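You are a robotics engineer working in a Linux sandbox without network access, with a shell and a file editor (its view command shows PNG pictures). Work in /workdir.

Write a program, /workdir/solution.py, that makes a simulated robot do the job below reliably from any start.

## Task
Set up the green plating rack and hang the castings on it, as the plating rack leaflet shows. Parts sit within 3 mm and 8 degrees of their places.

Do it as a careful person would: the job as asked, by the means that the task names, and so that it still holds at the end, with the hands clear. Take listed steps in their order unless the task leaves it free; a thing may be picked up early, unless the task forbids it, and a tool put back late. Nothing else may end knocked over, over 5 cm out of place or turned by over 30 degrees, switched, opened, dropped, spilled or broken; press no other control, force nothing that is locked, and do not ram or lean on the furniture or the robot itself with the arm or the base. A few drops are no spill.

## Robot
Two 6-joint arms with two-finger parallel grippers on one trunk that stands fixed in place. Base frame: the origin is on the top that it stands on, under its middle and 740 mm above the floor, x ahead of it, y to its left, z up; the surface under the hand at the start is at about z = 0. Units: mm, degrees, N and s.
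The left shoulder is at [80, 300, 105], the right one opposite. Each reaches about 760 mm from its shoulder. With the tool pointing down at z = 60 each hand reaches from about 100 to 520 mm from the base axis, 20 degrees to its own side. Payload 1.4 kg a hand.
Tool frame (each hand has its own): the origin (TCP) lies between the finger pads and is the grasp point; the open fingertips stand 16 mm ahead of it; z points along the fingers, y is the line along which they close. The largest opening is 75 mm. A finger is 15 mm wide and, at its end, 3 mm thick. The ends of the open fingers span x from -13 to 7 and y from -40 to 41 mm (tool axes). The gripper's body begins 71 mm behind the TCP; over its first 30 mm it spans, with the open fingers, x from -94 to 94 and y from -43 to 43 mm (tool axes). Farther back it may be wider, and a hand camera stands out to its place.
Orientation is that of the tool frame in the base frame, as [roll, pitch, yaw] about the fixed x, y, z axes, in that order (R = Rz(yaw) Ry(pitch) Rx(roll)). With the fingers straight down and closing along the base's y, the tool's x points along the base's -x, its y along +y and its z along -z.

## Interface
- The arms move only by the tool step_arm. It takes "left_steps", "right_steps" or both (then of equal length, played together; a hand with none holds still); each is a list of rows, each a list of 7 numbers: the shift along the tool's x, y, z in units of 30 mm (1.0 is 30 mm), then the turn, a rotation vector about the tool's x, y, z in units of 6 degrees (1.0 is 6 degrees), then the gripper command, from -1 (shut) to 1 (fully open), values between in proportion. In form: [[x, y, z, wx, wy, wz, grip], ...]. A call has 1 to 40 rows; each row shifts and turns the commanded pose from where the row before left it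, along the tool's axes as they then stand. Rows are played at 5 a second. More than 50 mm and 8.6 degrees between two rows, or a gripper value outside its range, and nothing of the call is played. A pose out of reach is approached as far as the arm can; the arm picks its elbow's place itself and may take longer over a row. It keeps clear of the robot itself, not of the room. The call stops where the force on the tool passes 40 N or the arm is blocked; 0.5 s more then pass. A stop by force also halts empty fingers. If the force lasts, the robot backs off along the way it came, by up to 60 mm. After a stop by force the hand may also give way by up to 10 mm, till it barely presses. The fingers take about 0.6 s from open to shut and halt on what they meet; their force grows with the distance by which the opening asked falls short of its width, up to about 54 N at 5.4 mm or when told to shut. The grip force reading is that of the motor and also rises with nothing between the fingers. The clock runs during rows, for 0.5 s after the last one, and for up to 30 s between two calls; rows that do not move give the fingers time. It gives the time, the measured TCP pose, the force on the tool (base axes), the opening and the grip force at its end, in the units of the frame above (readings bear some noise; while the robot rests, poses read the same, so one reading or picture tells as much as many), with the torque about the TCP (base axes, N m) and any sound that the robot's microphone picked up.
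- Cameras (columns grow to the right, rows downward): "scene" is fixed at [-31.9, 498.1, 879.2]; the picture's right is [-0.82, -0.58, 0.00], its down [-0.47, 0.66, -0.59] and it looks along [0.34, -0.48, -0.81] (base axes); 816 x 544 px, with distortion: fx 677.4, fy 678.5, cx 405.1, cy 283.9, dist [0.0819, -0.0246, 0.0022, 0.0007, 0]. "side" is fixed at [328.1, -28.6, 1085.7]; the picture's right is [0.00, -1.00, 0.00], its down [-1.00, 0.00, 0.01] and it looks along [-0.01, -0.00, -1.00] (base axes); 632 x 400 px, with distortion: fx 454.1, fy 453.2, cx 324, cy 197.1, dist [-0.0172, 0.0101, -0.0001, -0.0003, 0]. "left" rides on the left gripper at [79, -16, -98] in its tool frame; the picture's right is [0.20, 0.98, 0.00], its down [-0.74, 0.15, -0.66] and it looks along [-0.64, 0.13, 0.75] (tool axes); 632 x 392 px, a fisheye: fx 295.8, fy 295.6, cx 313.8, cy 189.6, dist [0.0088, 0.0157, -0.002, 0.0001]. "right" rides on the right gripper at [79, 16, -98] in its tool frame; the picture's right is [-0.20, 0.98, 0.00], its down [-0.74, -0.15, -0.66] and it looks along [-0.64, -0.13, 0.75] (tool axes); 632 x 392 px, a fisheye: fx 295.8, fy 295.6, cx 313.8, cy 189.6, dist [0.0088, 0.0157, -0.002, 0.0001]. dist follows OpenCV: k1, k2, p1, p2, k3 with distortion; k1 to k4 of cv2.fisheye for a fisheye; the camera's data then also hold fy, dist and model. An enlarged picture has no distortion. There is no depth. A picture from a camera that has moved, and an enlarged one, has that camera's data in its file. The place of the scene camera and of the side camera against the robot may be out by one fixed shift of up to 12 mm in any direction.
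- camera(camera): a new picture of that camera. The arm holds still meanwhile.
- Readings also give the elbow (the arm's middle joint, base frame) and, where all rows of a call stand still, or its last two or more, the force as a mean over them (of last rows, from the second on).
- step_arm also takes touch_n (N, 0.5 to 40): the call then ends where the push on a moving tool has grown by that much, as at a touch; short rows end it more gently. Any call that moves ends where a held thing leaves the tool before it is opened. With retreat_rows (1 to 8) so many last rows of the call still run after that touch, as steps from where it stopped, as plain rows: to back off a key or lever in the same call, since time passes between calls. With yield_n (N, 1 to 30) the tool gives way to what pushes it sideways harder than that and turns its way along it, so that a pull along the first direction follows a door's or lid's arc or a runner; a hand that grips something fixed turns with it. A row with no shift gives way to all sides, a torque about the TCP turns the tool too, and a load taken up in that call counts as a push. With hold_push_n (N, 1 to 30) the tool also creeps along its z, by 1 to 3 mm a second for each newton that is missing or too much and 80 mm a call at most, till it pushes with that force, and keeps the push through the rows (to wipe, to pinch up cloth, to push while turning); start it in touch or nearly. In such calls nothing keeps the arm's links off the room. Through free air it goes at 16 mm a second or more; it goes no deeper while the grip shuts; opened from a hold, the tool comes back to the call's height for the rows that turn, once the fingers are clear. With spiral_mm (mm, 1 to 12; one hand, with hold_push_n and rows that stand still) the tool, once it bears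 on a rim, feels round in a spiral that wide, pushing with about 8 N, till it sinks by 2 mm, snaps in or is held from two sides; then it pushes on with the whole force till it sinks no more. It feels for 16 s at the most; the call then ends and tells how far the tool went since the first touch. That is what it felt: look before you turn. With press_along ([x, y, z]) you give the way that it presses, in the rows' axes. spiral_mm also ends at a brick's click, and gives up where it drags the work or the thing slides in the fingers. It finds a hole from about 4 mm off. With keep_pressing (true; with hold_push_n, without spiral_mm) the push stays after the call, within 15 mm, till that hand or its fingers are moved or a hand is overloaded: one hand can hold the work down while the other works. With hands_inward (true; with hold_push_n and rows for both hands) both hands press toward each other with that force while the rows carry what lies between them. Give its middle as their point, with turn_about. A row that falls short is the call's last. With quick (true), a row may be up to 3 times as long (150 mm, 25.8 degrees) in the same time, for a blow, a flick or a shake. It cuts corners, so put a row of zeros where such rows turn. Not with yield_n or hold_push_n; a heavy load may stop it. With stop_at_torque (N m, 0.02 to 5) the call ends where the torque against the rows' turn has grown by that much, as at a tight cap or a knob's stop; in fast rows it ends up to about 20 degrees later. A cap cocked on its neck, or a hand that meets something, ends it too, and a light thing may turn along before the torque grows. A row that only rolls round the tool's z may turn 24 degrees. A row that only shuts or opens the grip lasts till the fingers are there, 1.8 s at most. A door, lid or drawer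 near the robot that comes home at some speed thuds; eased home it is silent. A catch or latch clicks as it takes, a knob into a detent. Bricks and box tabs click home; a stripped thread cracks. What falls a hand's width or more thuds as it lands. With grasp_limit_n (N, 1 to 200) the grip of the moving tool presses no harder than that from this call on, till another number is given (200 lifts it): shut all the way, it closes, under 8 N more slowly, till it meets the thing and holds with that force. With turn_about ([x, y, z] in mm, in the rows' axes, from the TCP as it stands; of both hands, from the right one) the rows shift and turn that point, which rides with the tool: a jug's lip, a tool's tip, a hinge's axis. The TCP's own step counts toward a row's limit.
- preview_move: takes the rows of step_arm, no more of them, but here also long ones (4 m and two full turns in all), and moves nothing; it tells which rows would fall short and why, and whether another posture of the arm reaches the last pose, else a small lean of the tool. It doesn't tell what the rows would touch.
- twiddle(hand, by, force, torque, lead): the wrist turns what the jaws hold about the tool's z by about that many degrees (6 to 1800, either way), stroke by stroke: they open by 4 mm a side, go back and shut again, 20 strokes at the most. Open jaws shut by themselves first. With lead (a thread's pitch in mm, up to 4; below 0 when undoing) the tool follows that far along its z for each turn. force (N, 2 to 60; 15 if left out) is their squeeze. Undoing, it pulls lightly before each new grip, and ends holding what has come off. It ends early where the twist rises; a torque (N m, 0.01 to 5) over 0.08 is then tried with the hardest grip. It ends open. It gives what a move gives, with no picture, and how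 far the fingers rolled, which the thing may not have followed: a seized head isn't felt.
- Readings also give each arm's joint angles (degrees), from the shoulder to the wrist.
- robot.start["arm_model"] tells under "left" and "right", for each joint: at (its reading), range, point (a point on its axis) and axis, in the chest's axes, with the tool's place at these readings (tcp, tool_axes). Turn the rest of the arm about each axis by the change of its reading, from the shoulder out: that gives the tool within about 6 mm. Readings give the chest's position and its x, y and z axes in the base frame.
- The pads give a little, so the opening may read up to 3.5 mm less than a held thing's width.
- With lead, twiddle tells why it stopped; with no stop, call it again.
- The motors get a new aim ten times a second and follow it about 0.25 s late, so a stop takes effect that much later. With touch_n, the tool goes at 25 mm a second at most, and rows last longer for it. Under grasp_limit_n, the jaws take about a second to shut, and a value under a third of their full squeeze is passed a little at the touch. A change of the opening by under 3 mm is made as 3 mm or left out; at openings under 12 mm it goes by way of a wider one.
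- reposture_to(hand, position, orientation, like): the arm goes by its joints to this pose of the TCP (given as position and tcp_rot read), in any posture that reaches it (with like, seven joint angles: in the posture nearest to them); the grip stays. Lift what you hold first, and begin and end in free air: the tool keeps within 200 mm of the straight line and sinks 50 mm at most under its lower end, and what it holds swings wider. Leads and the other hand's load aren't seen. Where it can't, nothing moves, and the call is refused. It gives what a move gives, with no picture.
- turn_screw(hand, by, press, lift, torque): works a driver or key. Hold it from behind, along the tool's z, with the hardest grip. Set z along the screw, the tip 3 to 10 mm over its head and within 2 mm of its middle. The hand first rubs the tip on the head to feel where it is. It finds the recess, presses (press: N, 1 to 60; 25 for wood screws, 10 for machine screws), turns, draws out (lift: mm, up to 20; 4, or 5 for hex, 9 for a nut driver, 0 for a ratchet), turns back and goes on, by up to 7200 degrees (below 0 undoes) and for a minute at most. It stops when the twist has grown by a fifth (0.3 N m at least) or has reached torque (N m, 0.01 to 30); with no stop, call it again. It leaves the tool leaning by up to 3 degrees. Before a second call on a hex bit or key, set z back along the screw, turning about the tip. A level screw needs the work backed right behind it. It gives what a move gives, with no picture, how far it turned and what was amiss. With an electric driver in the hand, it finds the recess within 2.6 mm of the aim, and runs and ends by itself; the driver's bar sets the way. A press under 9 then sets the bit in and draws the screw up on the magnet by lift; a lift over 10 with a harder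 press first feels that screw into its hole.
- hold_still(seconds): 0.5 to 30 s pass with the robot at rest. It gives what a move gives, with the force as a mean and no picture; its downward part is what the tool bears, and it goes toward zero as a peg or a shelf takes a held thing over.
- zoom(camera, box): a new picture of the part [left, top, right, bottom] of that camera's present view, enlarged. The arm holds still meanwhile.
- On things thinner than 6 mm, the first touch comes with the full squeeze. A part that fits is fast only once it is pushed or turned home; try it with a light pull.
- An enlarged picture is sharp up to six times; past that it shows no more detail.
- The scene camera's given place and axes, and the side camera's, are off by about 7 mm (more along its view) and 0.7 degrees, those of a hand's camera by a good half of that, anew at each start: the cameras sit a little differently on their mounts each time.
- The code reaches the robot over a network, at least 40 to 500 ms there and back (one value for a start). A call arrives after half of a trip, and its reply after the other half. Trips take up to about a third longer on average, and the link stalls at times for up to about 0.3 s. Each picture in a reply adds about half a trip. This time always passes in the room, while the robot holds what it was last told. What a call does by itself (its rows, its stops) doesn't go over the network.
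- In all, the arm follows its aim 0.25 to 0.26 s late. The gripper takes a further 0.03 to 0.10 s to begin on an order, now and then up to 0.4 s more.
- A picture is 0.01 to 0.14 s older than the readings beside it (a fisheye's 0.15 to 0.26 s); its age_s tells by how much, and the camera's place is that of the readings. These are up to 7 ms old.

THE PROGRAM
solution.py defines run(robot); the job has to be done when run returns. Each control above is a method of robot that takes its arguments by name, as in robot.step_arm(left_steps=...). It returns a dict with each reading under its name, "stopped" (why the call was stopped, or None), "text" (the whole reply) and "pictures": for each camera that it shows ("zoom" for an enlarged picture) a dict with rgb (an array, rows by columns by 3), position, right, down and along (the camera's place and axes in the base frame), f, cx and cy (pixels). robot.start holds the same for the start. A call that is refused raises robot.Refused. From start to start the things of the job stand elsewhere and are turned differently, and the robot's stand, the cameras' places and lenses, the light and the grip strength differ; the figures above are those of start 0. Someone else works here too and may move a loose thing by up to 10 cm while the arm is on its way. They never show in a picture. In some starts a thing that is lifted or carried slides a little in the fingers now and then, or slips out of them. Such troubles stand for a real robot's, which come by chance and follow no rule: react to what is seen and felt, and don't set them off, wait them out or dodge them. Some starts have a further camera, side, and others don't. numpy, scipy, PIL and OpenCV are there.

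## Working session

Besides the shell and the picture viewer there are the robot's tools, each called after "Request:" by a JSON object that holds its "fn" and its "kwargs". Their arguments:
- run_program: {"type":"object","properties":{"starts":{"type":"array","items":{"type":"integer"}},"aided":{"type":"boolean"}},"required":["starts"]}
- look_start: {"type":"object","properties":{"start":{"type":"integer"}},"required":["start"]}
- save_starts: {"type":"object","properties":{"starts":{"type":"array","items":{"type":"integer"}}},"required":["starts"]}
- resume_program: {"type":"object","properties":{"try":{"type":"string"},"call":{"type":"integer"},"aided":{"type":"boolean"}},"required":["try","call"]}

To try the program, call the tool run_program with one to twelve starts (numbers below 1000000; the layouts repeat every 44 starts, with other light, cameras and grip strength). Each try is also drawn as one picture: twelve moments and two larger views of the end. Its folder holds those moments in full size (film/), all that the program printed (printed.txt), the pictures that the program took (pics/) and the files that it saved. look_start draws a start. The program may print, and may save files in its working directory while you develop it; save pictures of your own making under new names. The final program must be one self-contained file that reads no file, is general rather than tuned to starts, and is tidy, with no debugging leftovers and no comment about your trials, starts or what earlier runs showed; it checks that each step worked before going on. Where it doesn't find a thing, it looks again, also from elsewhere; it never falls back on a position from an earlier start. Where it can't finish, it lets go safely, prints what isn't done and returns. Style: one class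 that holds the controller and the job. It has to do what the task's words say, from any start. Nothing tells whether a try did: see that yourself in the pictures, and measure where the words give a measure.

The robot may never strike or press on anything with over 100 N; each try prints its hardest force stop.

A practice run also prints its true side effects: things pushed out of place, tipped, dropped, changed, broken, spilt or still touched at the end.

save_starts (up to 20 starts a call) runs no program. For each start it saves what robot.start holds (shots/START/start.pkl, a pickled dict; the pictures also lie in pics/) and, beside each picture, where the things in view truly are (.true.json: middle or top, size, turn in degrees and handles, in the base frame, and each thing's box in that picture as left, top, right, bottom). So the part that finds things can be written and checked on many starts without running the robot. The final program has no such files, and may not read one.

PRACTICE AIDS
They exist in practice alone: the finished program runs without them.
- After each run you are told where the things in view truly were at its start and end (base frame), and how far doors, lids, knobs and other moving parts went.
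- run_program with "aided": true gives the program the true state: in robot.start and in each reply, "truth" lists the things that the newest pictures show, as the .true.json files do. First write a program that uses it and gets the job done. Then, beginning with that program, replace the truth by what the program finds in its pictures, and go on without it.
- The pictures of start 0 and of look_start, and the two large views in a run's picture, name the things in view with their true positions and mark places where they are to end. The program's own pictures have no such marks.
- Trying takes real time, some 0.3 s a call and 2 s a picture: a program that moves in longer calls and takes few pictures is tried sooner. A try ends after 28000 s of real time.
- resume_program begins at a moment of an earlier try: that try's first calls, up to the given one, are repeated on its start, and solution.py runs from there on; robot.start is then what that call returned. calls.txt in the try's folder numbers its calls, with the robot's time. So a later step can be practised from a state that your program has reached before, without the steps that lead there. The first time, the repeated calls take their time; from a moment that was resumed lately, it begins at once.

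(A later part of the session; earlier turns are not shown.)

```bash
cd /workdir && cat runs/044_start34/pics/995_zoom.json; echo; cat > pz.py <<'E'
"""pz.py RUN.START [a:b[:step] | n n n] : list or show the pictures of a final-build run"""
import sys,json,glob,cv2,numpy as np
r,s=sys.argv[1].split('.');d=f'runs/{int(r):03d}_start{s}/pics/'
N=sorted(int(f.split('/')[-1].split('_')[0]) for f in glob.glob(d+'*_zoom.json'))
J={n:json.load(open(d+f'{n:03d}_zoom.json')) for n in N}
def cam(j): p=j['position'];return 'S' if p[2]>700 and abs(p[1])>250 else 'T' if p[2]>700 else 'h'
if len(sys.argv)==2 or sys.argv[2]=='l':
    a=int(sys.argv[3]) if len(sys.argv)>3 else 0;b=int(sys.argv[4]) if len(sys.argv)>4 else 1e9
    print(len(N),' '.join(f"{n}:{cam(j)}"+(('(%d,%d,%d)'%tuple(j['position'])) if cam(j)=='h' else '') for n,j in J.items() if a<=n<b and (len(sys.argv)>2 or j['position'][2]<190)));sys.exit()
ns=[]
for a in sys.argv[2:]: ns+=list(range(*map(int,a.split(':')))) if ':' in a else [int(a)]
ims=[];S=640 if len(ns)<5 else 420 if len(ns)<10 else 250
for n in ns:
    n=N[n] if n<0 else n;im=cv2.imread(d+f'{n:03d}_zoom.png');z=S/max(im.shape);im=cv2.resize((255*(im/255.)**.7).astype(np.uint8),None,fx=z,fy=z,interpolation=cv2.INTER_AREA);cv2.putText(im,str(n),(2,14),0,.5,(0,255,255));ims.append(im)
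k=1280//S;h=max(i.shape[0] for i in ims);M=np.zeros((h*((len(ims)+k-1)//k),S*min(k,len(ims)),3),np.uint8)
for i,im in enumerate(ims): M[i//k*h:i//k*h+im.shape[0],i%k*S:i%k*S+im.shape[1]]=im
cv2.imwrite('m.png',M)
E
python3 pz.py 44.34 | cut -c1-2600
```

```text
{"position": [-182.4, 511.1, 815.6], "right": [-0.7573, -0.6531, 0.0], "down": [-0.4758, 0.5517, -0.685], "along": [0.4474, -0.5187, -0.7286], "f": 4031.2, "cx": 2388.1, "cy": -985.7, "age_s": 0.062}
1487 24:h(168,-3,185) 27:h(314,254,185) 89:h(198,251,144) 91:h(196,252,111) 96:h(196,251,144) 104:h(325,202,176) 113:h(324,203,160) 117:h(326,211,185) 121:h(208,191,126) 123:h(206,189,93) 127:h(207,188,127) 150:h(253,287,186) 152:h(254,285,149) 157:h(255,286,186) 171:h(198,107,95) 173:h(201,108,58) 178:h(203,107,92) 207:h(45,106,83) 209:h(44,105,50) 216:h(244,98,189) 220:h(284,94,185) 225:h(283,94,180) 235:h(167,-43,80) 238:h(169,-47,51) 249:h(277,45,189) 253:h(281,46,183) 263:h(195,-284,189) 265:h(186,-288,152) 283:h(239,-235,74) 285:h(235,-236,39) 295:h(217,307,182) 296:h(280,33,185) 299:h(217,307,182) 300:h(285,32,181) 305:h(217,307,182) 309:h(398,-184,108) 311:h(398,-181,71) 326:h(260,-305,79) 329:h(258,-303,40) 335:h(238,-13,187) 338:h(217,307,182) 339:h(279,-17,181) 341:h(217,307,182) 342:h(280,-17,177) 346:h(217,307,182) 355:h(176,-166,89) 357:h(178,-167,51) 362:h(201,137,144) 366:h(245,134,139) 370:h(246,135,136) 378:h(224,131,151) 381:h(214,-168,85) 383:h(218,-169,52) 391:h(199,89,141) 395:h(241,87,137) 398:h(244,86,131) 404:h(220,87,155) 407:h(255,-172,87) 410:h(256,-172,51) 415:h(196,38,140) 419:h(238,35,136) 422:h(241,34,128) 428:h(217,36,147) 431:h(295,-175,87) 433:h(295,-172,50) 440:h(192,-10,139) 444:h(233,-11,132) 448:h(237,-14,126) 455:h(214,-9,143) 464:h(178,-112,90) 466:h(180,-112,53) 472:h(155,138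,88) 477:h(201,137,86) 483:h(200,135,78) 490:h(178,138,93) 493:h(219,-114,88) 495:h(220,-115,52) 503:h(148,-4,85) 506:h(171,324,165) 507:h(191,-6,80) 509:h(171,324,165) 510:h(193,-7,73) 516:h(171,324,165) 517:h(171,-6,89) 520:h(363,-268,149) 522:h(361,-269,112) 536:h(254,-305,86) 538:h(254,-304,48) 545:h(153,90,85) 549:h(195,89,83) 553:h(198,88,75) 560:h(176,91,90) 563:h(306,-119,121) 565:h(305,-116,84) 579:h(300,-306,85) 582:h(299,-305,48) 589:h(152,40,87) 593:h(190,36,83) 596:h(193,38,75) 603:h(173,40,91) 614:h(175,-17,130) 616:h(175,-17,97) 621:h(178,-15,135) 660:h(295,-37,163) 662:h(299,-40,130) 746:h(259,-56,90) 748:h(256,-55,62) 826:h(259,-56,90) 828:h(257,-55,61) 905:h(260,-57,89) 907:h(257,-55,61) 981:h(261,-55,90) 983:h(257,-55,61) 1058:h(260,-55,88) 1060:h(257,-55,61) 1138:h(260,-57,88) 1140:h(258,-55,61) 1215:h(260,-56,89) 1217:h(257,-55,61) 1293:h(261,-56,91) 1295:h(257,-55,61) 1370:h(261,-54,89) 1372:h(257,-54,61) 1427:h(186,-112,74) 1429:h(193,-132,59) 1483:h(198,-144,95) 1485:h(210,-164,63) 1556:h(260,-55,88) 1558:h(257,-55,61) 1631:h(258,-56,89) 1633:h(257,-55,61) 1710:h(259,-56,91) 1712:h(257,-54,61) 1789:h(260,-56,89) 1791:h(257,-55,61) 1866:h(259,-55,90) 1868:h(257,-56,61) 1945:h(259,-55,90) 1947:h(257,-55,61) 2021:h(260,-5
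```

```bash
cd /workdir && python3 pz.py 44.34 614 616 621 660 662 746 748 1427 1429
```

```text
(no output)
```

View /workdir/m.png

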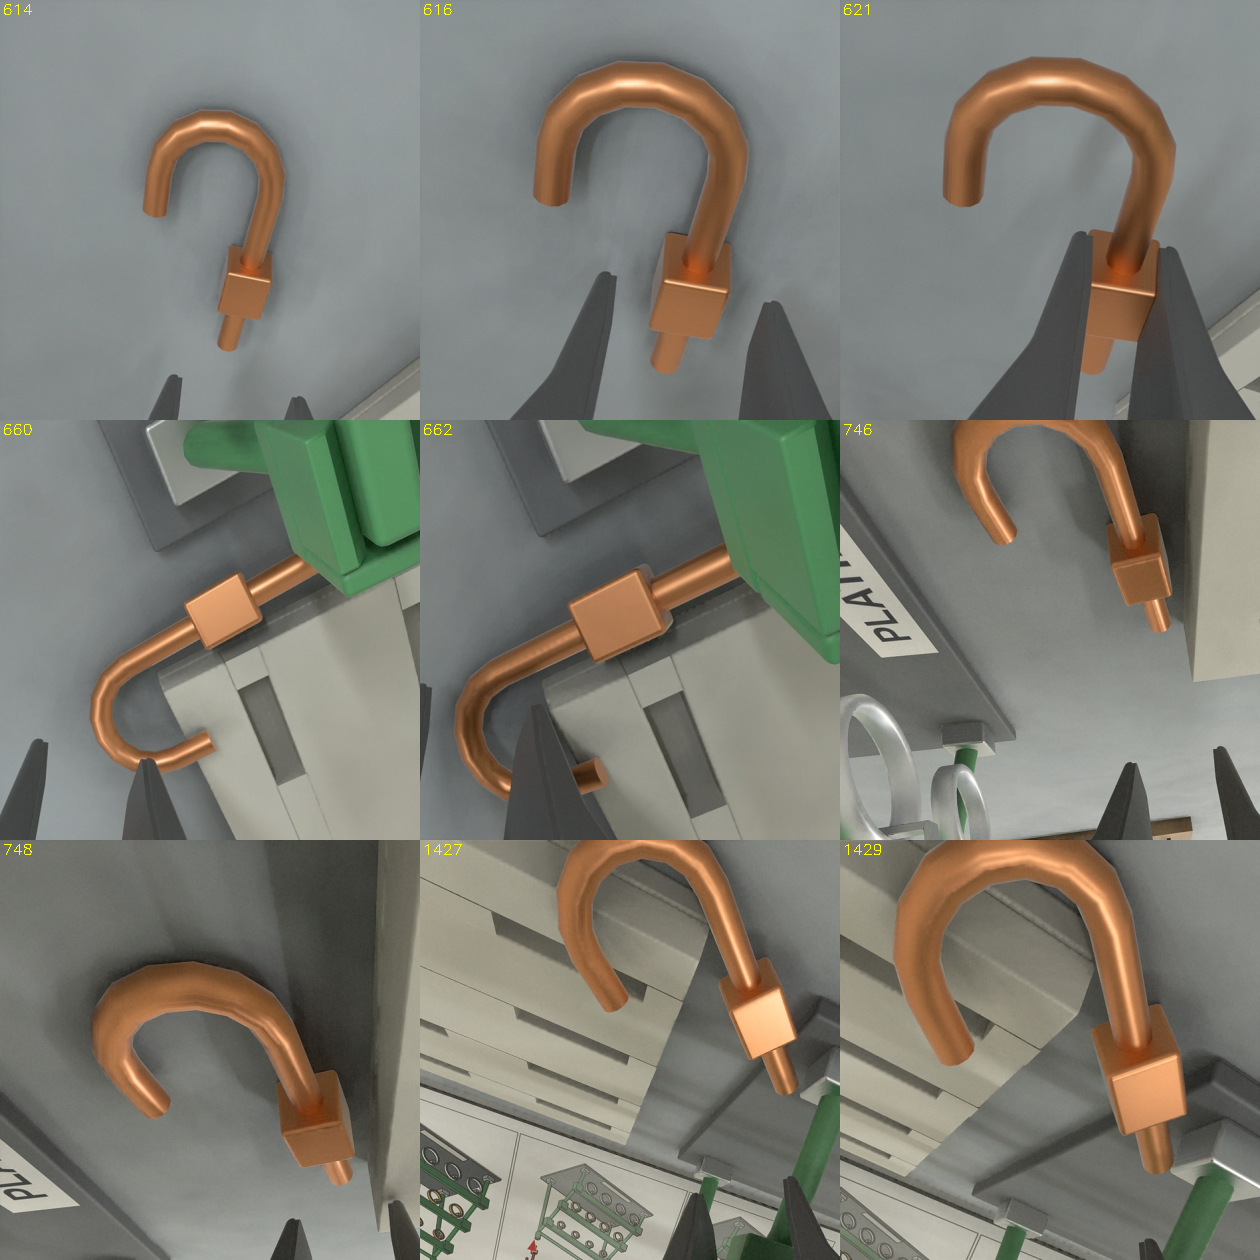

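```bash
cd /workdir; python3 - <<'E'
import json,glob,collections
c=collections.Counter();ex={}
for f in glob.glob('shots/*/pics/*.true.json')+glob.glob('shots/*/*.true.json'):
    d=json.load(open(f));d=d if isinstance(d,list) else d.get('things',d)
    for t in d: c[t['name']]+=1;ex[t['name']]=t.get('size')
print(c,ex)
E
cat > t2.py <<'E'
NOSIDE=False;MAXBAD=3;ATTEMPTS=10
def main(j):
    for a in j.arms: j.raise_arm(a)
    j.get_ready()
    j.complete(j.seats[-2:])
E
./mk.sh t2.py; cat v.py | head -60
```

```text
Counter({'cast ring': 832, 'cast medium hoop': 832, 'cast large hoop': 832, 'pronged bar': 624, 'plating rack frame': 208}) {'plating rack frame': [250.0, 170.0, 215.0], 'pronged bar': [231.0, 28.0, 18.0], 'cast ring': [23.0, 7.0, 23.0], 'cast medium hoop': [30.0, 7.0, 30.0], 'cast large hoop': [36.0, 7.0, 36.0]}
2465 solution.py
"""v.py run fit-numbers... | who=NAME | view=N | map"""
from dv import *
def rundir(r):
    a=str(r).split('.');return glob.glob(f'/workdir/runs/{int(a[0]):03d}_'+('start'+a[1] if a[1:] else '*'))[0]
def load(r):
    D=pickle.load(open(rundir(r)+'/dbg.pkl','rb'))
    if 'obs' not in D: D['obs']=[o for p in sorted(glob.glob(rundir(r)+'/obs*.pkl')) for o in pickle.load(open(p,'rb'))]
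    return D
def fitview(D,n):
    f=D['fits'][n];v=getview(D,f['v']);v.pose=f['cam'];return f,v,cv2.imdecode(f['hidden'],0),{**SHAPES,'cbar':CLOSE_UPS['bar']}.get(f['kind']) or (hand_shape(75.) if f['kind']=='dark' else SHAPES['frame'])
def fitim(D,n,S):
    f,v,h,sh=fitview(D,n);return over(v,[(sh,f['pose'])],S,hidden=h,txt=f"#{n} {f['who']} {f['score']:.2f}")
def getview(D,i):
    o=D['obs'][i];return Bag(name=o['name'],rgb=cv2.imdecode(o['jpg'],1),f=o['f'],centre=o['centre'],pose=o['pose'],cache={},hidden=cv2.imdecode(o['hidden'],0),id=i)
def job(D):
    j=object.__new__(PlatingRackJob);vars(j).update(D['st']);return j
def mapim(j,z=2):
    d=j.clutter_depth;im=np.dstack([(d>0)*np.where(j.clutter_tall,200,110)+30]*3).astype(np.uint8);im=cv2.resize(im,None,fx=z,fy=z,interpolation=0)
    for t in j.things:
        for H in apply(t.pose,SHAPES[t.kind].hulls): cv2.fillConvexPoly(im,cv2.convexHull(((H[:,:2]-MAP_LOW)[:,::-1]/MAP_CELL*z).astype(np.int32)),{'green':(0,200,0),'pale':(90,60,60),'silver':(255,255,255)}.get(SHAPES[t.kind].colour,(0,140,255)))
    return im[::-1,::-1].copy()
if __name__=='__main__':
    ims=[];S=400;N=4
    for a in sys.argv[1:]:
        if a[0]=='r' and a[1].isdigit(): D=load(a[1:])
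        elif a[0]=='s' and a[1:].isdigit(): S=int(a[1:]);N=1600//S
        elif a=='map': m=mapim(job(D));ims.append(cv2.resize(m,None,fx=S/800,fy=S/800,interpolation=cv2.INTER_AREA))
        elif a[0]=='v': ims.append(over(getview(D,int(a[1:])),[],S,txt=a))
        else:
            F=[int(a)] if a.isdigit() else range(*map(int,a.split(':'))) if ':' in a else [n for n,f in enumerate(D['fits']) if a in f['who']+' '+f['kind']]
            ims+=[fitim(D,n,S) for n in F]
    show(ims,min(N,len(ims)))
def fullview(r,D,i,pxmm,T=None,cam=None):
    o=D['obs'][i];p=sorted(glob.glob(rundir(r)+'/pics/*zoom*.png'),key=lambda s:int(s.split('/')[-1].split('_')[0]))[i];rgb=cv2.imread(p)[...,::-1];v=getview(D,i);k=rgb.shape[1]/v.rgb.shape[1];J=json.load(open(p[:-4]+'.json'))
    k=min(1,pxmm*norm(T[:3,3]-cam[:3,3])/J['f']);w=mkview(dict(J,rgb=np.ascontiguousarray(rgb)),cam,k);w.hidden=cv2.resize(v.hidden,w.rgb.shape[1::-1],interpolation=0);w.name=v.name;return w
```

Request:
{"fn": "run_program", "kwargs": {"starts": [34], "aided": true}}

```text
start 34: the program ran to its end; ended at 389 s after 183 calls; force stops 0; side effects: none; picture: runs/045_start34/film.png
truly, at the start (base frame, mm): plating rack frame middle [395.0, 35.0, 108.0], turned -94.0 degrees; pronged bar middle [382.0, 207.0, 9.0], turned 2.0 degrees; pronged bar middle [358.0, 260.0, 9.0], turned -1.0 degrees; pronged bar middle [294.0, 314.0, 9.0], turned 177.0 degrees; cast ring middle [169.0, 56.0, 12.0], turned 56.0 degrees; cast ring middle [406.0, -305.0, 12.0], turned 13.0 degrees; cast ring middle [170.0, -327.0, 12.0], turned 58.0 degrees; cast ring middle [209.0, -169.0, 12.0], turned -174.0 degrees; cast medium hoop middle [304.0, -192.0, 20.0], turned -93.0 degrees; cast medium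 hoop middle [344.0, -195.0, 20.0], turned -93.0 degrees; cast medium hoop middle [384.0, -197.0, 20.0], turned -93.0 degrees; cast medium hoop middle [424.0, -199.0, 20.0], turned -93.0 degrees; cast large hoop middle [307.0, -136.0, 23.0], turned -93.0 degrees; cast large hoop middle [347.0, -139.0, 23.0], turned -93.0 degrees; cast large hoop middle [387.0, -141.0, 23.0], turned -93.0 degrees; cast large hoop middle [427.0, -144.0, 23.0], turned -93.0 degrees
truly, at the end (base frame, mm): plating rack frame middle [395.0, 35.0, 108.0], turned -94.0 degrees; pronged bar middle [382.0, 207.0, 9.0], turned 2.0 degrees; pronged bar middle [358.0, 260.0, 9.0], turned -1.0 degrees; pronged bar middle [294.0, 314.0, 9.0], turned 177.0 degrees; cast ring middle [169.0, 56.0, 12.0], turned 56.0 degrees; cast ring middle [406.0, -305.0, 12.0], turned 13.0 degrees; cast ring middle [170.0, -327.0, 12.0], turned 58.0 degrees; cast ring middle [209.0, -169.0, 12.0], turned -174.0 degrees; cast medium hoop middle [304.0, -192.0, 20.0], turned -93.0 degrees; cast medium hoop middle [344.0, -195.0, 20.0], turned -93.0 degrees; cast medium hoop middle [384.0, -197.0, 20.0], turned -93.0 degrees; cast medium hoop middle [424.0, -199.0, 20.0], turned -93.0 degrees; cast large hoop middle [307.0, -136.0, 23.0], turned -93.0 degrees; cast large hoop middle [347.0, -139.0, 23.0], turned -93.0 degrees; cast large hoop middle [387.0, -141.0, 23.0], turned -93.0 degrees; cast large hoop middle [427.0, -144.0, 23.0], turned -93.0 degrees
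b- b- b- r- r- r- r- m- m- m- m- l- l- l- l- h1.6/2 h1.6/3
```

```bash
cd /workdir && ./sm.sh 45.34; ./lg.sh 45.34 | grep -E "\] -> (left|right)" | cut -c1-130; python3 - <<'E'
from v import *
D=load('45.34');j=job(D);print(list(j.fixed))
a=cv2.imread('runs/044_start34/film/06_1084s.png');b=cv2.imread('runs/044_start34/film/11_3421s.png');c=cv2.imread('runs/044_start34/film/00_0s.png');print(a.shape)
h,w=a.shape[:2];cr=lambda i:cv2.resize(i[int(h*.38):int(h*.78),int(w*.35):int(w*.35)+int(h*.4)],(400,400),interpolation=cv2.INTER_CUBIC)
m=mapim(j,4)[300:700,600:1000]
cv2.imwrite('m.png',np.hstack([cr(c),cr(a),cr(b),m]))
E
```

```text
[92] turn_hook hook; [108] -> left [259 64 6.] via (([260., 160., 6.]), 30) 11.8; [122] TOUCH -1.4 [1.2 -.6 1 .1 0 .]; [149] BLOCKED [-.1 -1.6 7.7 -.9 -1.3 -.7]; [160] turn_hook hook; 

[54] -> left [228 -115 7.] grasp [0 12 4 80 -80 62.] via False 9.2
[108] -> left [259 64 6.] grasp [26 13 17 43 43 -82.] via (array([260., 160., 6.]), 30) 11.8
[125] -> left [260 160 6.] grasp [0 12 5 77 77 -64.] via False 6.7
['scene', 'side']
(400, 640, 3)
```

View /workdir/m.png

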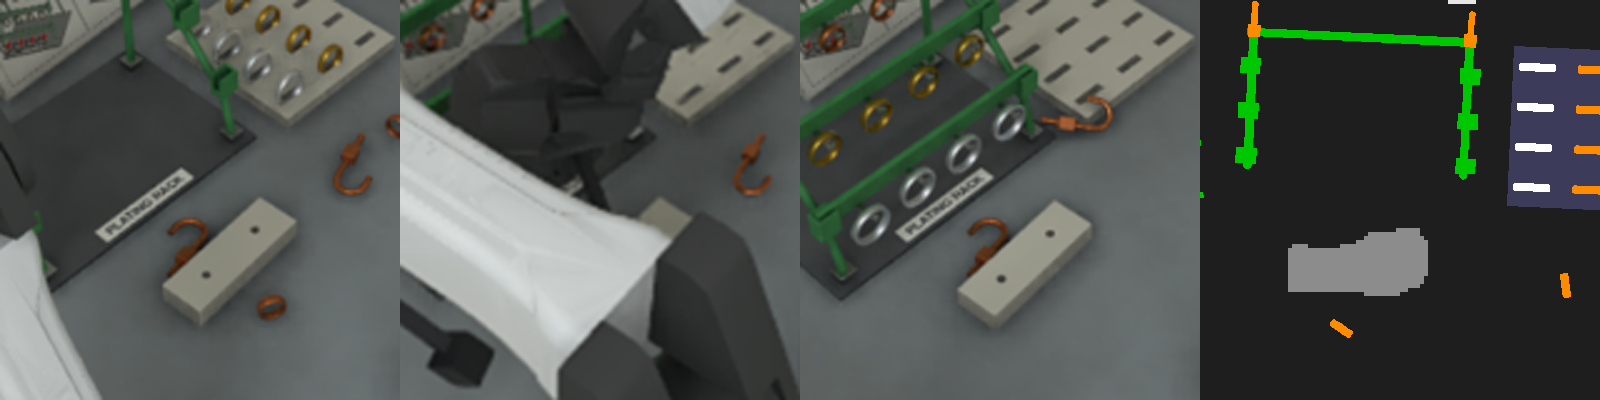

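```bash
cd /workdir && cat dv.py | head -30; cat > hk.py <<'E'
"""hk.py RUN [starts]: last fixed-camera pictures of each start around both hooks, with the wanted outline dotted in"""
from v import *
import os
rows=[];S=130
for d in sorted(glob.glob(f'runs/{int(sys.argv[1]):03d}_start*'),key=os.path.getmtime):
    if sys.argv[2:] and d.split('start')[1] not in sys.argv[2:]: continue
    P=sorted(glob.glob(d+'/pics/*_zoom.json'),key=lambda s:-int(s.split('/')[-1].split('_')[0]));got={}
    for p in P[:40]:
        J=json.load(open(p));c='scene' if abs(J['position'][1])>250 else 'side'
        if J['position'][2]>650 and c not in got and 1000<J['f']<2600: got[c]=mkview(dict(J,rgb=np.ascontiguousarray(cv2.imread(p[:-5]+'.png')[...,::-1])))
    ims=[];txt=d.split('start')[1]
    for c in ('scene','side'):
        if c not in got: ims+=[np.zeros((S,S,3),np.uint8)]*2;continue
        v=got[c];f=best_fit(v,SHAPES['frame'],rack_guesses(v),[9,9,9,.7,.7,4],v.hidden)
        for s in seats()[-2:]:
            sh=Bag(**vars(SHAPES['hook']));sh.edges=sh.edges[::4];ims.append(over(v,[(sh,f.pose@s.pose)],S,txt=d.split('start')[1]))
            if c=='side' or len(got)==1: h=fit(v,SHAPES['hook'],f.pose@s.pose,spread([2,2,.5,1,1,12]),v.hidden);t=twist(inv(f.pose@s.pose)@h.pose);txt+=f' {c} {norm(t[:3]):.1f}mm yaw{t[5]:.0f} s{h.score:.1f}'
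    print(txt);rows+=ims
show(rows,12 if len(rows)>24 else 8)
E
python3 hk.py 44 32 33 35 36 37
```

```text
import pickle,json,glob,time,sys
_src=''.join(open(f).read() for f in sorted(glob.glob('/workdir/src/p*.py')));open('/tmp/all.py','w').write(_src);exec(compile(_src,'/tmp/all.py','exec'))
np.set_printoptions(suppress=True,linewidth=200,precision=2)
def mkview(p,C=None,k=1):
    if C is None:
        R=np.array([p['right'],p['down'],p['along']]).T;u,_,v=np.linalg.svd(R);C=frame(*p['position']);C[:3,:3]=u@v
    rgb=p['rgb'] if k==1 else cv2.resize(p['rgb'],None,fx=k,fy=k,interpolation=cv2.INTER_AREA)
    return Bag(rgb=rgb,f=p['f']*k,centre=(np.array([p['cx'],p['cy']])+.5)*k-.5,pose=C,cache={},hidden=np.zeros(rgb.shape[:2],np.uint8))
def over(v,items,size=420,crop=True,hidden=None,txt=''):
    hd=v.hidden if hidden is None else hidden
    U=[outline(v,s,T,hd)[1] for s,T in items];h,w=v.rgb.shape[:2];lo=np.zeros(2);n=max(h,w)
    if crop and items:
        a=np.clip(project(v,apply(items[0][1],items[0][0].hulls.reshape(-1,3))),0,[w,h]);n=min(n,np.ptp(a,axis=0).max()*1.35+16);lo=(a.min(0)+a.max(0)-n)/2
    z=size/n;g=(255*(v.rgb[...,::-1]/255.)**.7).astype(np.uint8);g[...,0][hd>0]=g[...,0][hd>0]*.7+60
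    im=cv2.warpAffine(g,np.array([[z,0,-z*lo[0]],[0,z,-z*lo[1]]]),(size,size if crop and items else int(h*z)),flags=cv2.INTER_CUBIC)
    for u in U:
        for x in u: cv2.circle(im,tuple(((x-lo)*z*8).round().astype(int)),6,(255,0,255),-1,16,3)
    cv2.putText(im,txt,(2,12),0,.42,(0,255,255));return im
def tile(ims,n):
    h=max(i.shape[0] for i in ims);w=max(i.shape[1] for i in ims);M=np.zeros((h*((len(ims)+n-1)//n),w*n,3),np.uint8)
    for k,i in enumerate(ims): M[k//n*h:k//n*h+i.shape[0],k%n*w:k%n*w+i.shape[1]]=i
    return M
def show(ims,n=4): cv2.imwrite('/workdir/m.png',tile(ims,n))
def rpyT(p,r): T=frame(*p);T[:3,:3]=Rotation.from_euler('xyz',r,degrees=True).as_matrix();return T
def undist(p,f=None,size=None,c=None):
    K=np.array([[p['f'],0,p['cx']],[0,p['fy'],p['cy']],[0,0,1]]);f=f or p['f'];size=size or p['rgb'].shape[1::-1];c=c or (p['cx'],p['cy'])
    N=np.array([[f,0,c[0]],[0,f,c[1]],[0,0,1.]]);D=np.array(p['dist'],float)
    m=(cv2.fisheye if len(D)==4 else cv2).initUndistortRectifyMap(K,D,np.eye(3),N,size,cv2.CV_32FC1)
    return dict(p,rgb=cv2.remap(p['rgb'],*m,cv2.INTER_CUBIC),f=f,cx=c[0],cy=c[1])
def bundle(build,P,sig,obs,iters=4,reach=4):
37 side 1.1mm yaw-0 s0.9 side 0.9mm yaw-1 s0.9
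33 side 1.3mm yaw5 s0.8 side 1.7mm yaw-0 s0.8
36 scene 2.5mm yaw0 s0.8 scene 2.1mm yaw-1 s0.6
32 side 1.5mm yaw0 s0.9 side 1.1mm yaw0 s0.8
35 side 1.0mm yaw4 s0.8 side 1.1mm yaw1 s0.9
```

View /workdir/m.png

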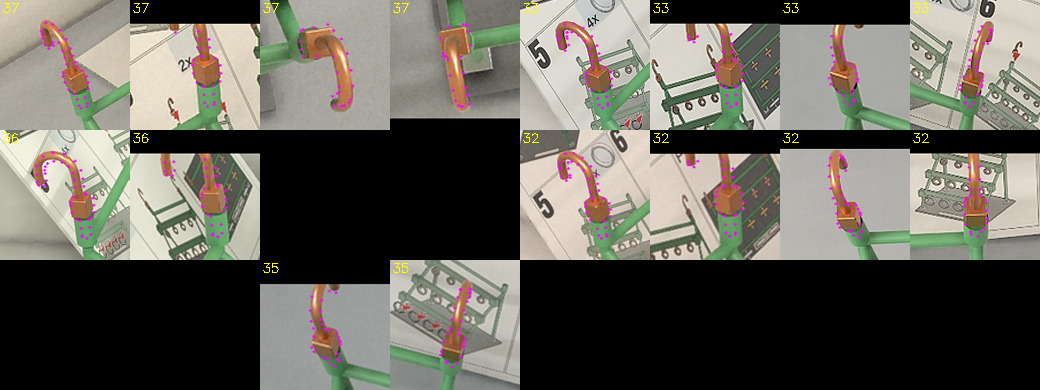

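```bash
cd /workdir && cat fake.py
```

```text
"""fake.py start[m]... : planning-only run on a saved layout (m: co-worker moves rack/tray)"""
from v import *
import dv
OUT=[]
dv.print=lambda *a:OUT.append(' '.join(map(str,a)))
class Rb:
    class Refused(Exception): pass
class Fake(PlatingRackJob):
    def drive(s,arm,path,pace=30.,free=True): arm.q=np.clip(path[-1],LOWEST,HIGHEST);arm.opening=arm.width if arm.held else arm.grip;s.n+=1;s.carry_along()
    def settle(s,arm,t,*a): s.drive(arm,[s.solve(arm,t)])
    def set_grip(s,arm,o): arm.grip=arm.opening=o
    def get_in_step(s,*a,**k): pass
    def holds_well(s,arm): return True
    def sight_part(s,arm,t,near,d):
        if d: t.pose=frame(*s.rng.normal(0,[1.5,1.5,0]))@t.pose
        return True
    def sight_held(s,*a): s.carry_along()
    def sight_rack(s,*a): s.carry_along()
    def lift(s,arm):
        super().lift(arm)
        if arm.held.kind in RADIUS: arm.hold=frame(*s.rng.normal(0,[1.5,0,1.5]))@arm.hold
    def sight_at_rack(s,arm,t,*a): s.carry_along();return True
    def touch_down(s,arm,t): s.glide(arm,[t]);OUT.append('via '+arm.held.kind[0]);return 0
    def survey(s): s.in_doubt=False;s.uncover(s.rack.pose)
    def review(s): s.uncover(s.rack.pose)
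    def plan(s,seat):
        t=time.time();p=super().plan(seat)
        if p and p.cost>=TIGHT: OUT.append('T '+seat.kind[0])
        if time.time()-t>25: OUT.append('slow '+seat.kind[0])
        if not p and s.daring>=6: pickle.dump((vars(s)|{'robot':0},seat),open(f'/tmp/fk{s.tag}.pkl','wb'));raise KeyError(f'NOPLAN {[x is seat for x in s.seats].index(True)}')
        return p
    def hang_casting(s,arm,place):
        if arm.held.kind[0]=='l' and abs(place[1,3])>50:
            t=place@inv(arm.hold);P=hand_shape(36.).edges;P=np.c_[apply(t,P[:,:3]),P[:,12]]
            d=next((d for d in range(8) if min(gap_to(SHAPES['frame'],np.eye(4),P+[d,0,z,0],9) for z in (1,5,10))<.5),9)
            if d<4: OUT.append(f'{arm.name[0]}{place[1,3]:.0f} roll{np.degrees(np.arcsin(t[2,1])):.0f} d{d}')
        return super().hang_casting(arm,place)
    def recover(s):
        s.bad+=1
        if s.bad>7: pickle.dump((vars(s)|{'robot':0},None),open(f'/tmp/fk{s.tag}.pkl','wb'));raise KeyError('BAD')
        super().recover()
def state(tag):
    j=object.__new__(Fake);st,seat=pickle.load(open(f'/tmp/fk{tag}.pkl','rb'));vars(j).update(st);j.robot=Rb();return j,seat
def make(tag):
    n=int(tag.rstrip('mnf'));r=Rb();r.start=pickle.load(open(f'shots/{n}/start.pkl','rb'));j=Fake(r);j.tag=tag;j.n=j.bad=0;j.rng=g=np.random.default_rng([n,*map(ord,tag)]);T={}
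    for p in glob.glob(f'shots/{n}/**/*.true.json',recursive=True):
        J=json.load(open(p))
        for t in (J if isinstance(J,list) else J['things']): T[t['name'],tuple(t['centre'])]=t
    for t in T.values():
        k=next(k for k in('frame',*PARTS) if t['name'].endswith(k));P=frame(*t['centre'],rz=t['yaw']+90)
        if k=='frame': j.errors[-3:]=*P[:2,3],heading(P);j.things.insert(0,j.rack)
        else: j.note(k,P@frame(11*(k=='bar'),ry=90*(k=='ring' and P[2,3]<6)))
    j.carry_along();m=np.mean([t.pose[:3,3] for t in j.loose('medium hoop')],0);l=np.mean([t.pose[:3,3] for t in j.loose('large hoop')],0)
    j.note('tray',frame(*m[:2],rz=np.degrees(np.arctan2(*(l-m)[1::-1]))-90)@frame(0,3.8));H=[]
    for name in j.fixed:
        p=j.lenses[name];K=np.array([[p['f'],0,p['cx']],[0,p['fy'],p['cy']],[0,0,1]]);v=mkview(dict(p,rgb=cv2.undistort(p['rgb'],K,np.array(p['dist']))));v.name=name;v.hidden=j.robot_mask(v)
        f=fit(v,SHAPES['frame'],j.rack.pose,spread([8,8,10,.6,.6,.6],inv(j.rack.pose)@v.pose),v.hidden);v.pose=j.rack.pose@inv(f.pose)@v.pose
        v.bare,v.taken,v.plain=table_and_clutter(v);v.known=v.hidden.copy();j.overviews.append(v)
    j.map_clutter()
    for v in j.overviews:
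        for b in j.warm_blobs(v):
            if j.missing('hook') and 45<b.length<80 and b.width<45 and j.clutter_at(b.middle)<22 and b.middle[1]<330:
                f=j.identify(v,'hook',b)
                if f.score>.6: j.note('hook',frame(z=6.5-f.pose[2,3])@f.pose)
    j.map_clutter()
    def free(t,P,m):
        b=SHAPES[t.kind].balls[:,:3] if t.kind!='frame' else SHAPES['tray'].balls[:,:3]*[85/80,125/76,1];b=np.c_[apply(P,b)[:,:2],np.full((len(b),2),m)];return j.gap(b,MAST,[t],0.)>=0
    while j.missing('hook'):
        P=frame(*g.uniform([110,-330],[450,100]),rz=g.uniform(0,360))@resting('hook')[g.integers(2)]
        if free(Bag(kind='hook'),P,12): j.note('hook',P)
    t={'m':j.rack,'n':j.loose('tray')[0]}.get(tag[-1])
    for _ in range(300*bool(t)):
        a=g.uniform(0,6.3);P=frame(*g.uniform(30,80)*np.array([np.cos(a),np.sin(a)]))@t.pose@frame(rz=g.uniform(-8,8))
        if free(t,P,5):
            t.pose=P;j.errors[-3:]=*j.rack.pose[:2,3],heading(j.rack.pose);j.open_table|=ndimage.binary_dilation(j.open_table,iterations=6);break
    for k in RADIUS if tag[-1]=='f' else ():
        t=j.loose(k)[0]
        while 1:
            P=frame(*g.uniform([170,-230],[400,100]),3.5,ry=90)
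            if free(t,P,4): t.pose=P;break
    j.open_table|=(j.clutter_depth<-12)&((MAP_CELLS[...,:2]@j.walls[:,:2].T+j.walls[:,2]<-12).all(-1))&ndimage.binary_dilation(j.open_table,iterations=12)
    for a in j.arms: j.errors[a.part][:6]=g.normal(0,1.7,6);a.q=PARKED.copy()
    return j
if __name__=='__main__':
  for tag in sys.argv[1:]:
    t0=time.time();j=make(tag);OUT.clear();r='ok'
    try:
        for k in range(5): j.complete([s for s in j.seats if s.kind in PARTS[:k+1]])
        if not all(j.is_done(s) for s in j.seats): r='UNDONE'
    except KeyError as e: r=e
    sys.stdout.write(f"{tag} {j.errors[-3:].round().astype(int).tolist()} {r} {time.time()-t0:.0f}s "+', '.join(o.replace('the ','')+(f' x{OUT.count(o)}' if OUT.count(o)>1 else '') for o in dict.fromkeys(OUT))+'\n');sys.stdout.flush()
```

```bash
cd /workdir && for d in runs/0{2[5-9],3*,4*}_start*; do f=$d/log.txt; [ -f $f ] || continue; n=$(grep -cE "PRINT.*(left the tool|has lost)" $f); [ $n -gt 0 ] && echo -n "$(basename $d | sed s/_start/./):$(grep -E "\] (pick|PRINT.*(left the tool|has lost))" $f | grep -B1 PRINT | grep pick | awk '{printf "%s,",$5}') "; done; echo; ls -d runs/0{2[5-9],3*,4*}_start* | wc -l; cat a23.py | head -40
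```

```text
028.14:hook, 029.17:hook, 029.19:ring, 030.22:hook, 031.25:large,medium, 039.23:bar, 040.23:large, 040.6:bar,bar, 041.23:bar,ring, 
69
from fake import *
D=load(sys.argv[1]);j=object.__new__(Fake);vars(j).update(D['st']);j.robot=Rb()
s=next(s for s in j.seats if not s.thing);k=s.kind
print(j.errors[-3:],[j.errors[a.part][:6].round(1) for a in j.arms])
fin=[(a,i,g,r) for a in j.arms for i,g in enumerate(GRASPS[k]) if (r:=j.best_seating(a,s,g))];print(k,'fin',' '.join(f'{a.name[0]}{i}:{r.cost:.0f}' for a,i,g,r in fin))
for y in range(-120,121,20):
    t=j.best_turn(s,y);print(y,t and (t.arm.name[0],round(t.cost)),' '.join(f'{a.name[0]}{i}:{r.cost:.0f}' for a in j.arms for i,g in enumerate(GRASPS[k]) if (r:=j.best_reach(a,k,j.rack.pose@s.aim@frame(rz=y),g,True,None))))
im=mapim(j,2);im[cv2.resize(j.open_table.astype(np.uint8),None,fx=2,fy=2)[::-1,::-1]>0,2]+=40
for t in j.loose(k):
    fi=[(a,i,g,r) for a in j.arms for i,g in enumerate(SHIFTING_GRASPS[k]) if (r:=j.best_reach(a,k,t.pose,g,False,t))];P=list(j.free_places(t))
    print(' ',t.pose[:2,3].round(),round(heading(t.pose)),'first',' '.join(f'{a.name[0]}{i}' for a,i,g,r in fi),'places',len(P))
show([im[:,130:-130]],1)
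```

```bash
cd /workdir && cat > e1.py <<'E'
from ed import *
rep("""          'tray': union([brick([-80, -76, 0], [80, 76, 12])], 'pale')}""","""          'tray': union([brick([-80, -76, 0], [80, 76, 12])], 'pale'),
          'block': union([brick([-60, -20, 0], [60, 20, 20])], 'pale')}""")
rep('''other than the tray and those `shown`, cover in a view."""''','''other than tray, block and those `shown`, cover in a view."""''')
rep("if thing.kind != 'tray' and all(thing is not x for x in shown):","if SHAPES[thing.kind].colour != 'pale' and all(thing is not x for x in shown):")
span('''        """The height of the tray, of the rack's plate''','''    def identify(''','''        """The height of the tray, the block, the rack's plate or the table at a point."""
        tops = [(thing.pose, SHAPES[thing.kind].half * [1, 1, 2]) for thing in self.loose('tray') + self.loose('block')]
        return next((size[2] for pose, size in tops + [(self.rack.pose, PLATE)]
                     if (abs(apply(inv(pose), point)) < size)[:2].all()), 0.)

''')
rep('''    def silver_blobs(self, wide):''','''    def find_block(self, wide):
        """Finds the pale block that stands among the loose parts."""
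        pale, hidden = tint(wide, 'pale'), self.masked(wide)
        for tray in self.loose('tray'):
            hidden |= grown(paint(wide, SHAPES['tray'].hulls, tray.pose), 3)
        light = ndimage.binary_opening((pale > np.median(pale[wide.bare]) + .1) & (hidden == 0), np.ones((7, 7)))
        for blob in blobs(wide, light, 20):
            if 90 < blob.length < 165 and 28 < blob.width < 75 and norm(blob.middle) < 700:
                guesses = [frame(*blob.middle[:2], rz=blob.heading + turn) for turn in (0, -8, 8)]
                view = self.look_at(wide.name, apply(guesses[0], SHAPES['block'].hulls[0]), 30)
                found = best_fit(view, SHAPES['block'], guesses, [6, 6, .5, .2, .2, 4], self.masked(view))
                if found.score * found.count > .6 * outline_length(view, SHAPES['block'], found.pose):
                    self.note('block', found.pose)
                    return

    def silver_blobs(self, wide):''')
rep('''            self.find_tray(wide)
        self.map_clutter()''','''            self.find_tray(wide)
        if wide.name in self.fixed and not self.loose('block'):
            self.find_block(wide)
        self.map_clutter()''')
rep("if thing.seat or thing.kind not in PARTS]","if thing.seat or thing.kind in ('frame', 'tray')]")
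E
python3 e1.py && cat > a40.py <<'E'
from v import *
import dv,os
ims=[];bf=dv.best_fit;rec=[]
def b(v,sh,*a):
    f=bf(v,sh,*a);rec.append(round(f.score*f.count/outline_length(v,sh,f.pose),2));return f
dv.best_fit=b
for d in sorted(glob.glob('runs/0[234]*_start*')):
    r=d[5:8].lstrip('0')+'.'+d.split('start')[1]
    if int(d[5:8]) not in(28,29,30,33,40,41,43,45) or not os.path.exists(d+'/dbg.pkl'): continue
    j=job(pickle.load(open(d+'/dbg.pkl','rb')));out=[];P=[]
    for w in j.overviews[:2]:
        j.things=[t for t in j.things if t.kind in('frame','tray')];j.look_at=lambda *a:w;rec.clear();j.find_block(w)
        out.append(w.name[:2]+str(rec).replace('np.float64','').replace('0.','.').replace('(','').replace(')',''));P+=[t.pose for t in j.loose('block')]
        if j.loose('block') and len(P)==1: ims.append(over(w,[(SHAPES['block'],P[-1])],110,txt=r))
    if not P: ims.append(over(j.overviews[0],[],110,txt=r))
    print(r,*out,'%.0f'%norm((P[0]-P[1])[:3,3]) if len(P)==2 else '',end='; ')
show(ims,11)
E
python3 a40.py
```

```text
28.10 sc[] si[] ; 28.11 sc[] si[.15, .15] ; 28.12 sc[.23, .81] si[.31, 1.0] 4; 28.13 sc[.5, .04, .02] si[1.0] ; 28.14 sc[.03] si[] ; 28.8 sc[.08] si[] ; 29.10 sc[.61] si[] ; 29.13 sc[.5, .04, .0] si[1.0] ; 29.15 sc[.54, .08, .15, .0] si[.09] ; 29.16 sc[.67] si[] ; 29.17 sc[.47, .92] si[] ; 29.18 sc[.53, .03, .22, .46, .04] si[1.0] ; 29.19 sc[] si[.83] ; 29.20 sc[.06, .08] si[.95] ; 30.21 sc[.07] si[1.0] ; 30.22 sc[.24, .99] si[] ; 30.24 sc[.29, .62] si[1.0] 1; 30.25 sc[.0] si[] ; 30.26 sc[.59, .53, .92] si[.0, 1.0] 2; 30.28 sc[.97] si[.11] ; 30.29 sc[] si[.19, .24] ; 30.30 sc[.03, .27] si[.1, .99] ; 30.31 sc[.51] si[1.0] ; 33.25 sc[] sc[] ; 33.3 sc[.93] sc[.08] ; 33.4 sc[.36] sc[.52] ; 33.5 sc[.53, .36] sc[.02, .0] ; 40.23 sc[1.0] si[1.0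] 2; 40.4 sc[] si[.98] ; 40.6 sc[.03, .33, 1.0] si[.03] ; 40.9 sc[.47, .44, .94] si[] ; 41.1 sc[.0, .98] si[.99] 4; 41.2 sc[.29, .06] si[.15, .0] ; 41.23 sc[1.0] si[1.0] 2; 41.4 sc[.45, .23, .97] si[] ; 43.44 sc[.79] si[] ; 43.51 sc[.38] si[1.0] ; 45.34 sc[.38, .99] si[1.0] 1; 
```

View /workdir/m.png

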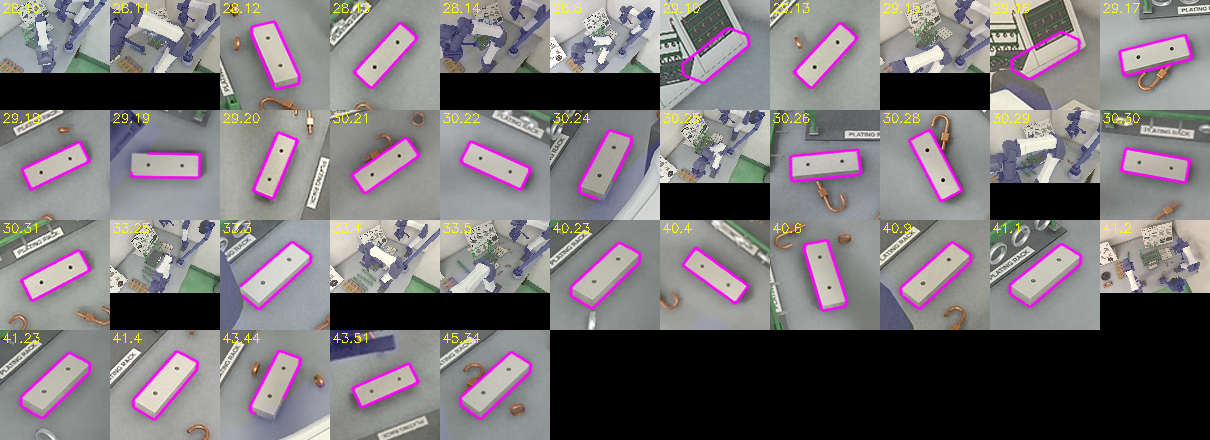

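```bash
cd /workdir && cat > e1.py <<'E'
from ed import *
span('''        for blob in blobs(wide, light, 20):''','''    def silver_blobs(''','''        for blob in blobs(wide, light, 20):
            if 90 < blob.length < 165 and 28 < blob.width < 75 and self.clutter_at(blob.middle) < 40:
                guesses = [frame(*blob.middle[:2], rz=blob.heading + turn) for turn in (0, -8, 8)]
                view = self.look_at(wide.name, apply(guesses[0], SHAPES['block'].hulls[0]), 30)
                found = best_fit(view, SHAPES['block'], guesses, [6, 6, .5, .2, .2, 4], self.masked(view))
                if found.score * found.count > .75 * outline_length(view, SHAPES['block'], found.pose):
                    self.things = [thing for thing in self.things if thing.kind != 'block']
                    self.note('block', found.pose)
                    return

''')
rep("if wide.name in self.fixed and not self.loose('block'):","if wide.name in self.fixed:")
rep("if thing.seat or thing.kind in ('frame', 'tray')]","if thing.seat or thing.kind not in PARTS]")
rep("        for swings, names in stances:","        for number, (swings, names) in enumerate(stances):")
rep("                    if not any(self.missing(kind) for kind in PARTS):","                    if not any(self.missing(kind) for kind in PARTS) and (self.loose('block') or number > 1):")
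span('''    def tries_with(self, arm, grasp, pose):''','''    def plan(self, seat):''','''    def tries_with(self, arm, grasp, pose):
        """The cost of having tried before to take a part that lies here, above all by the same spot and grasp."""
        here = [tried for tried in self.tries if norm(tried.at - pose[:3, 3]) < 15]
        alike = [tried for tried in here if norm(apply(tried.grasp.pose - grasp.pose, 13 * UP)) < 6]
        return 2 * len(here) + 1.5 * len(alike) ** 2 + sum(4 for x in alike if x.arm is arm and x.grasp is grasp)

''')
rep("+ 4 * self.tries_with(arm, grasp, pose))","+ self.tries_with(arm, grasp, pose))")
rep("""        self.daring = 0.
        plan = not""","""        self.daring = 2 * min(3, seat.attempts // 3)
        plan = not""")
E
python3 e1.py; cat > a41.py <<'E'
"""where can a dropped part be taken from, with the rack filled so far?"""
from fake import *
tag,kind=sys.argv[1:3];j=make(tag);k=PARTS.index(kind:={'r':'ring','m':'medium hoop','l':'large hoop','h':'hook'}[kind])
j.things=[t for t in j.things if t.kind not in PARTS[:k+1]]
for s in j.seats:
    if s.kind in PARTS[:k]: j.note_seated(Bag(kind=s.kind,pose=None,seat=s,on_rack=s.pose))
j.carry_along();j.note(kind,np.eye(4));t=j.things[-1];g=np.random.default_rng(0);print(tag,kind,j.errors[-3:].round())
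for x in range(110,-140,-30):
    row=''
    for y in range(180,-190,-30):
        p=apply(j.rack.pose,[x,y,0]);rest=resting(kind)[1 if kind in RADIUS else g.integers(2)];t.pose=frame(*p[:2],j.top_under(p),rz=g.uniform(0,360))@rest;c='#'
        for j.daring in (0,2,6):
            if any(j.best_reach(a,kind,t.pose,gr,False,t) for a in j.arms for gr in SHIFTING_GRASPS[kind]): c='.2  6'[{0:0,2:1,6:4}[j.daring]];break
        row+=c+' '
    print('%4d'%x,row)
E
export OMP_NUM_THREADS=1; time (python3 a41.py 0 r > /tmp/o1 & python3 a41.py 0 h > /tmp/o2; wait; python3 a41.py 0 m > /tmp/o3 & python3 a41.py 0 l > /tmp/o4; wait); paste /tmp/o1 /tmp/o2 /tmp/o3 /tmp/o4
```

```text
0 ring [393.  29.  -2.]	0 hook [393.  29.  -2.]	0 medium hoop [393.  29.  -2.]	0 large hoop [393.  29.  -2.]
 110 . . . . . . . 6 6 2 . . . 	 110 . . 6 2 6 2 6 . . # . . . 	 110 . . . . 2 . . 6 6 6 . . . 	 110 . . . 2 6 2 2 6 # 6 2 . . 
  80 . . . . 6 6 6 6 6 6 . 2 2 	  80 . . . . . # # # # 2 . . . 	  80 . . . . 6 6 6 6 6 6 . 6 2 	  80 . . . . 6 6 6 6 6 . . . 2 
  50 . . # # # # # # # # 6 6 . 	  50 . . . 6 # # # # 6 2 2 6 . 	  50 . . # # # # # # # # 6 6 . 	  50 . . # # # # # # # # 6 2 . 
  20 . 2 # # # # # # # # # 6 . 	  20 . . 6 2 # # # # 6 . . . . 	  20 . 2 # # # # # # # # # 6 . 	  20 . 2 # # # # # # # # # 6 . 
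 -10 . . . # # # # # # # 2 2 . 	 -10 . . . 6 6 6 6 6 # 2 . 2 . 	 -10 . . . # # # # # # # . 6 . 	 -10 . . . # # # # # # # . . . 
 -40 . . . 6 # 6 6 6 6 6 2 . . 	 -40 . . . . 2 6 6 6 6 6 . . . 	 -40 . . . 6 6 6 6 6 6 6 6 . . 	 -40 . . . 6 6 6 6 6 6 6 . . . 
 -70 . . . 6 2 . 2 . 2 2 . . 6 	 -70 . . . 6 . . . . 2 . . . . 	 -70 . . . 6 2 2 2 . 2 2 . . 2 	 -70 . . . 6 2 2 6 2 2 2 . . 2 
-100 . . . . . . . . . . . . . 	-100 . . . . . . . . . . . . . 	-100 . . . . . . . . . . . . . 	-100 . . . . . . . . . . . . . 
-130 . . . . 6 # # 6 . . . . . 	-130 . . . . . . . 6 . . . . . 	-130 . . . . 6 # # 6 . . . . . 	-130 . . . . . # # 6 . . . . . 
real	6m38.991s
user	10m24.553s
sys	0m0.390s
```

```bash
cd /workdir && for r in 28.14 29.17 29.19 30.22 31.25 39.23 40.23 40.6 41.23; do echo -n "$r: "; ./lg.sh $r | grep -E "\] -> (left|right)|\] grip 0|PRINT.*(left the tool|has lost)" | grep -B2 -A1 PRINT | sed -E 's/grasp.*//; s/PRINT the//; s/arm stopped: stopped in//; s/\(.*//; s/grip 0.*/G/' | tr '\n' ' ' | cut -c1-300; echo; done
```

```text
28.14: [586] -> right [123 195 6.]  [594] G [599]  right  row 7  [607] -> left [216 -44 6.]  

29.17: [524] -> left [228 -27 6.]  [534] G [535]  left  row 9  [545] -> left [232 -23 6.]  

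29.19: [194] G [211] -> right [429 -88 12.]  [213]  right  row 15  [229] -> left [430 -89 12.]  

30.22: [698] -> right [171 -284 6.]  [706] G [707]  right  row 4  [716] -> right [163 -283 7.]  

31.25: [641] G [669] -> left [249 246 4.]  [676]  left  row 3  [704] -> left [250 240 3.]  -- [858] G [870] G [884]  left  row 3  

39.23: [149] -> left [220 -39 3.]  [157] G [158]  left  row 10  [192] -> left [222 -42 3.]  

40.23: [558] -> right [260 4 18.]  [565] G [572]  right  row 15  [650] -> right [359 -444 23.]  

40.6: [133] -> left [329 307 9.]  [140] G [143]  left  row 8  [172] -> left [360 320 9.]  [181] G [182]  left  row 8  [212] -> left [360 320 9.]  

41.23: [120] -> left [404 -98 9.]  [129] G [130]  left  row 13  [165] -> right [401 -86 3.]  -- [657] -> right [430 -581 12.]  [664] G [666]  right  row 21  [688] -> right [484 -552 12.]  
```

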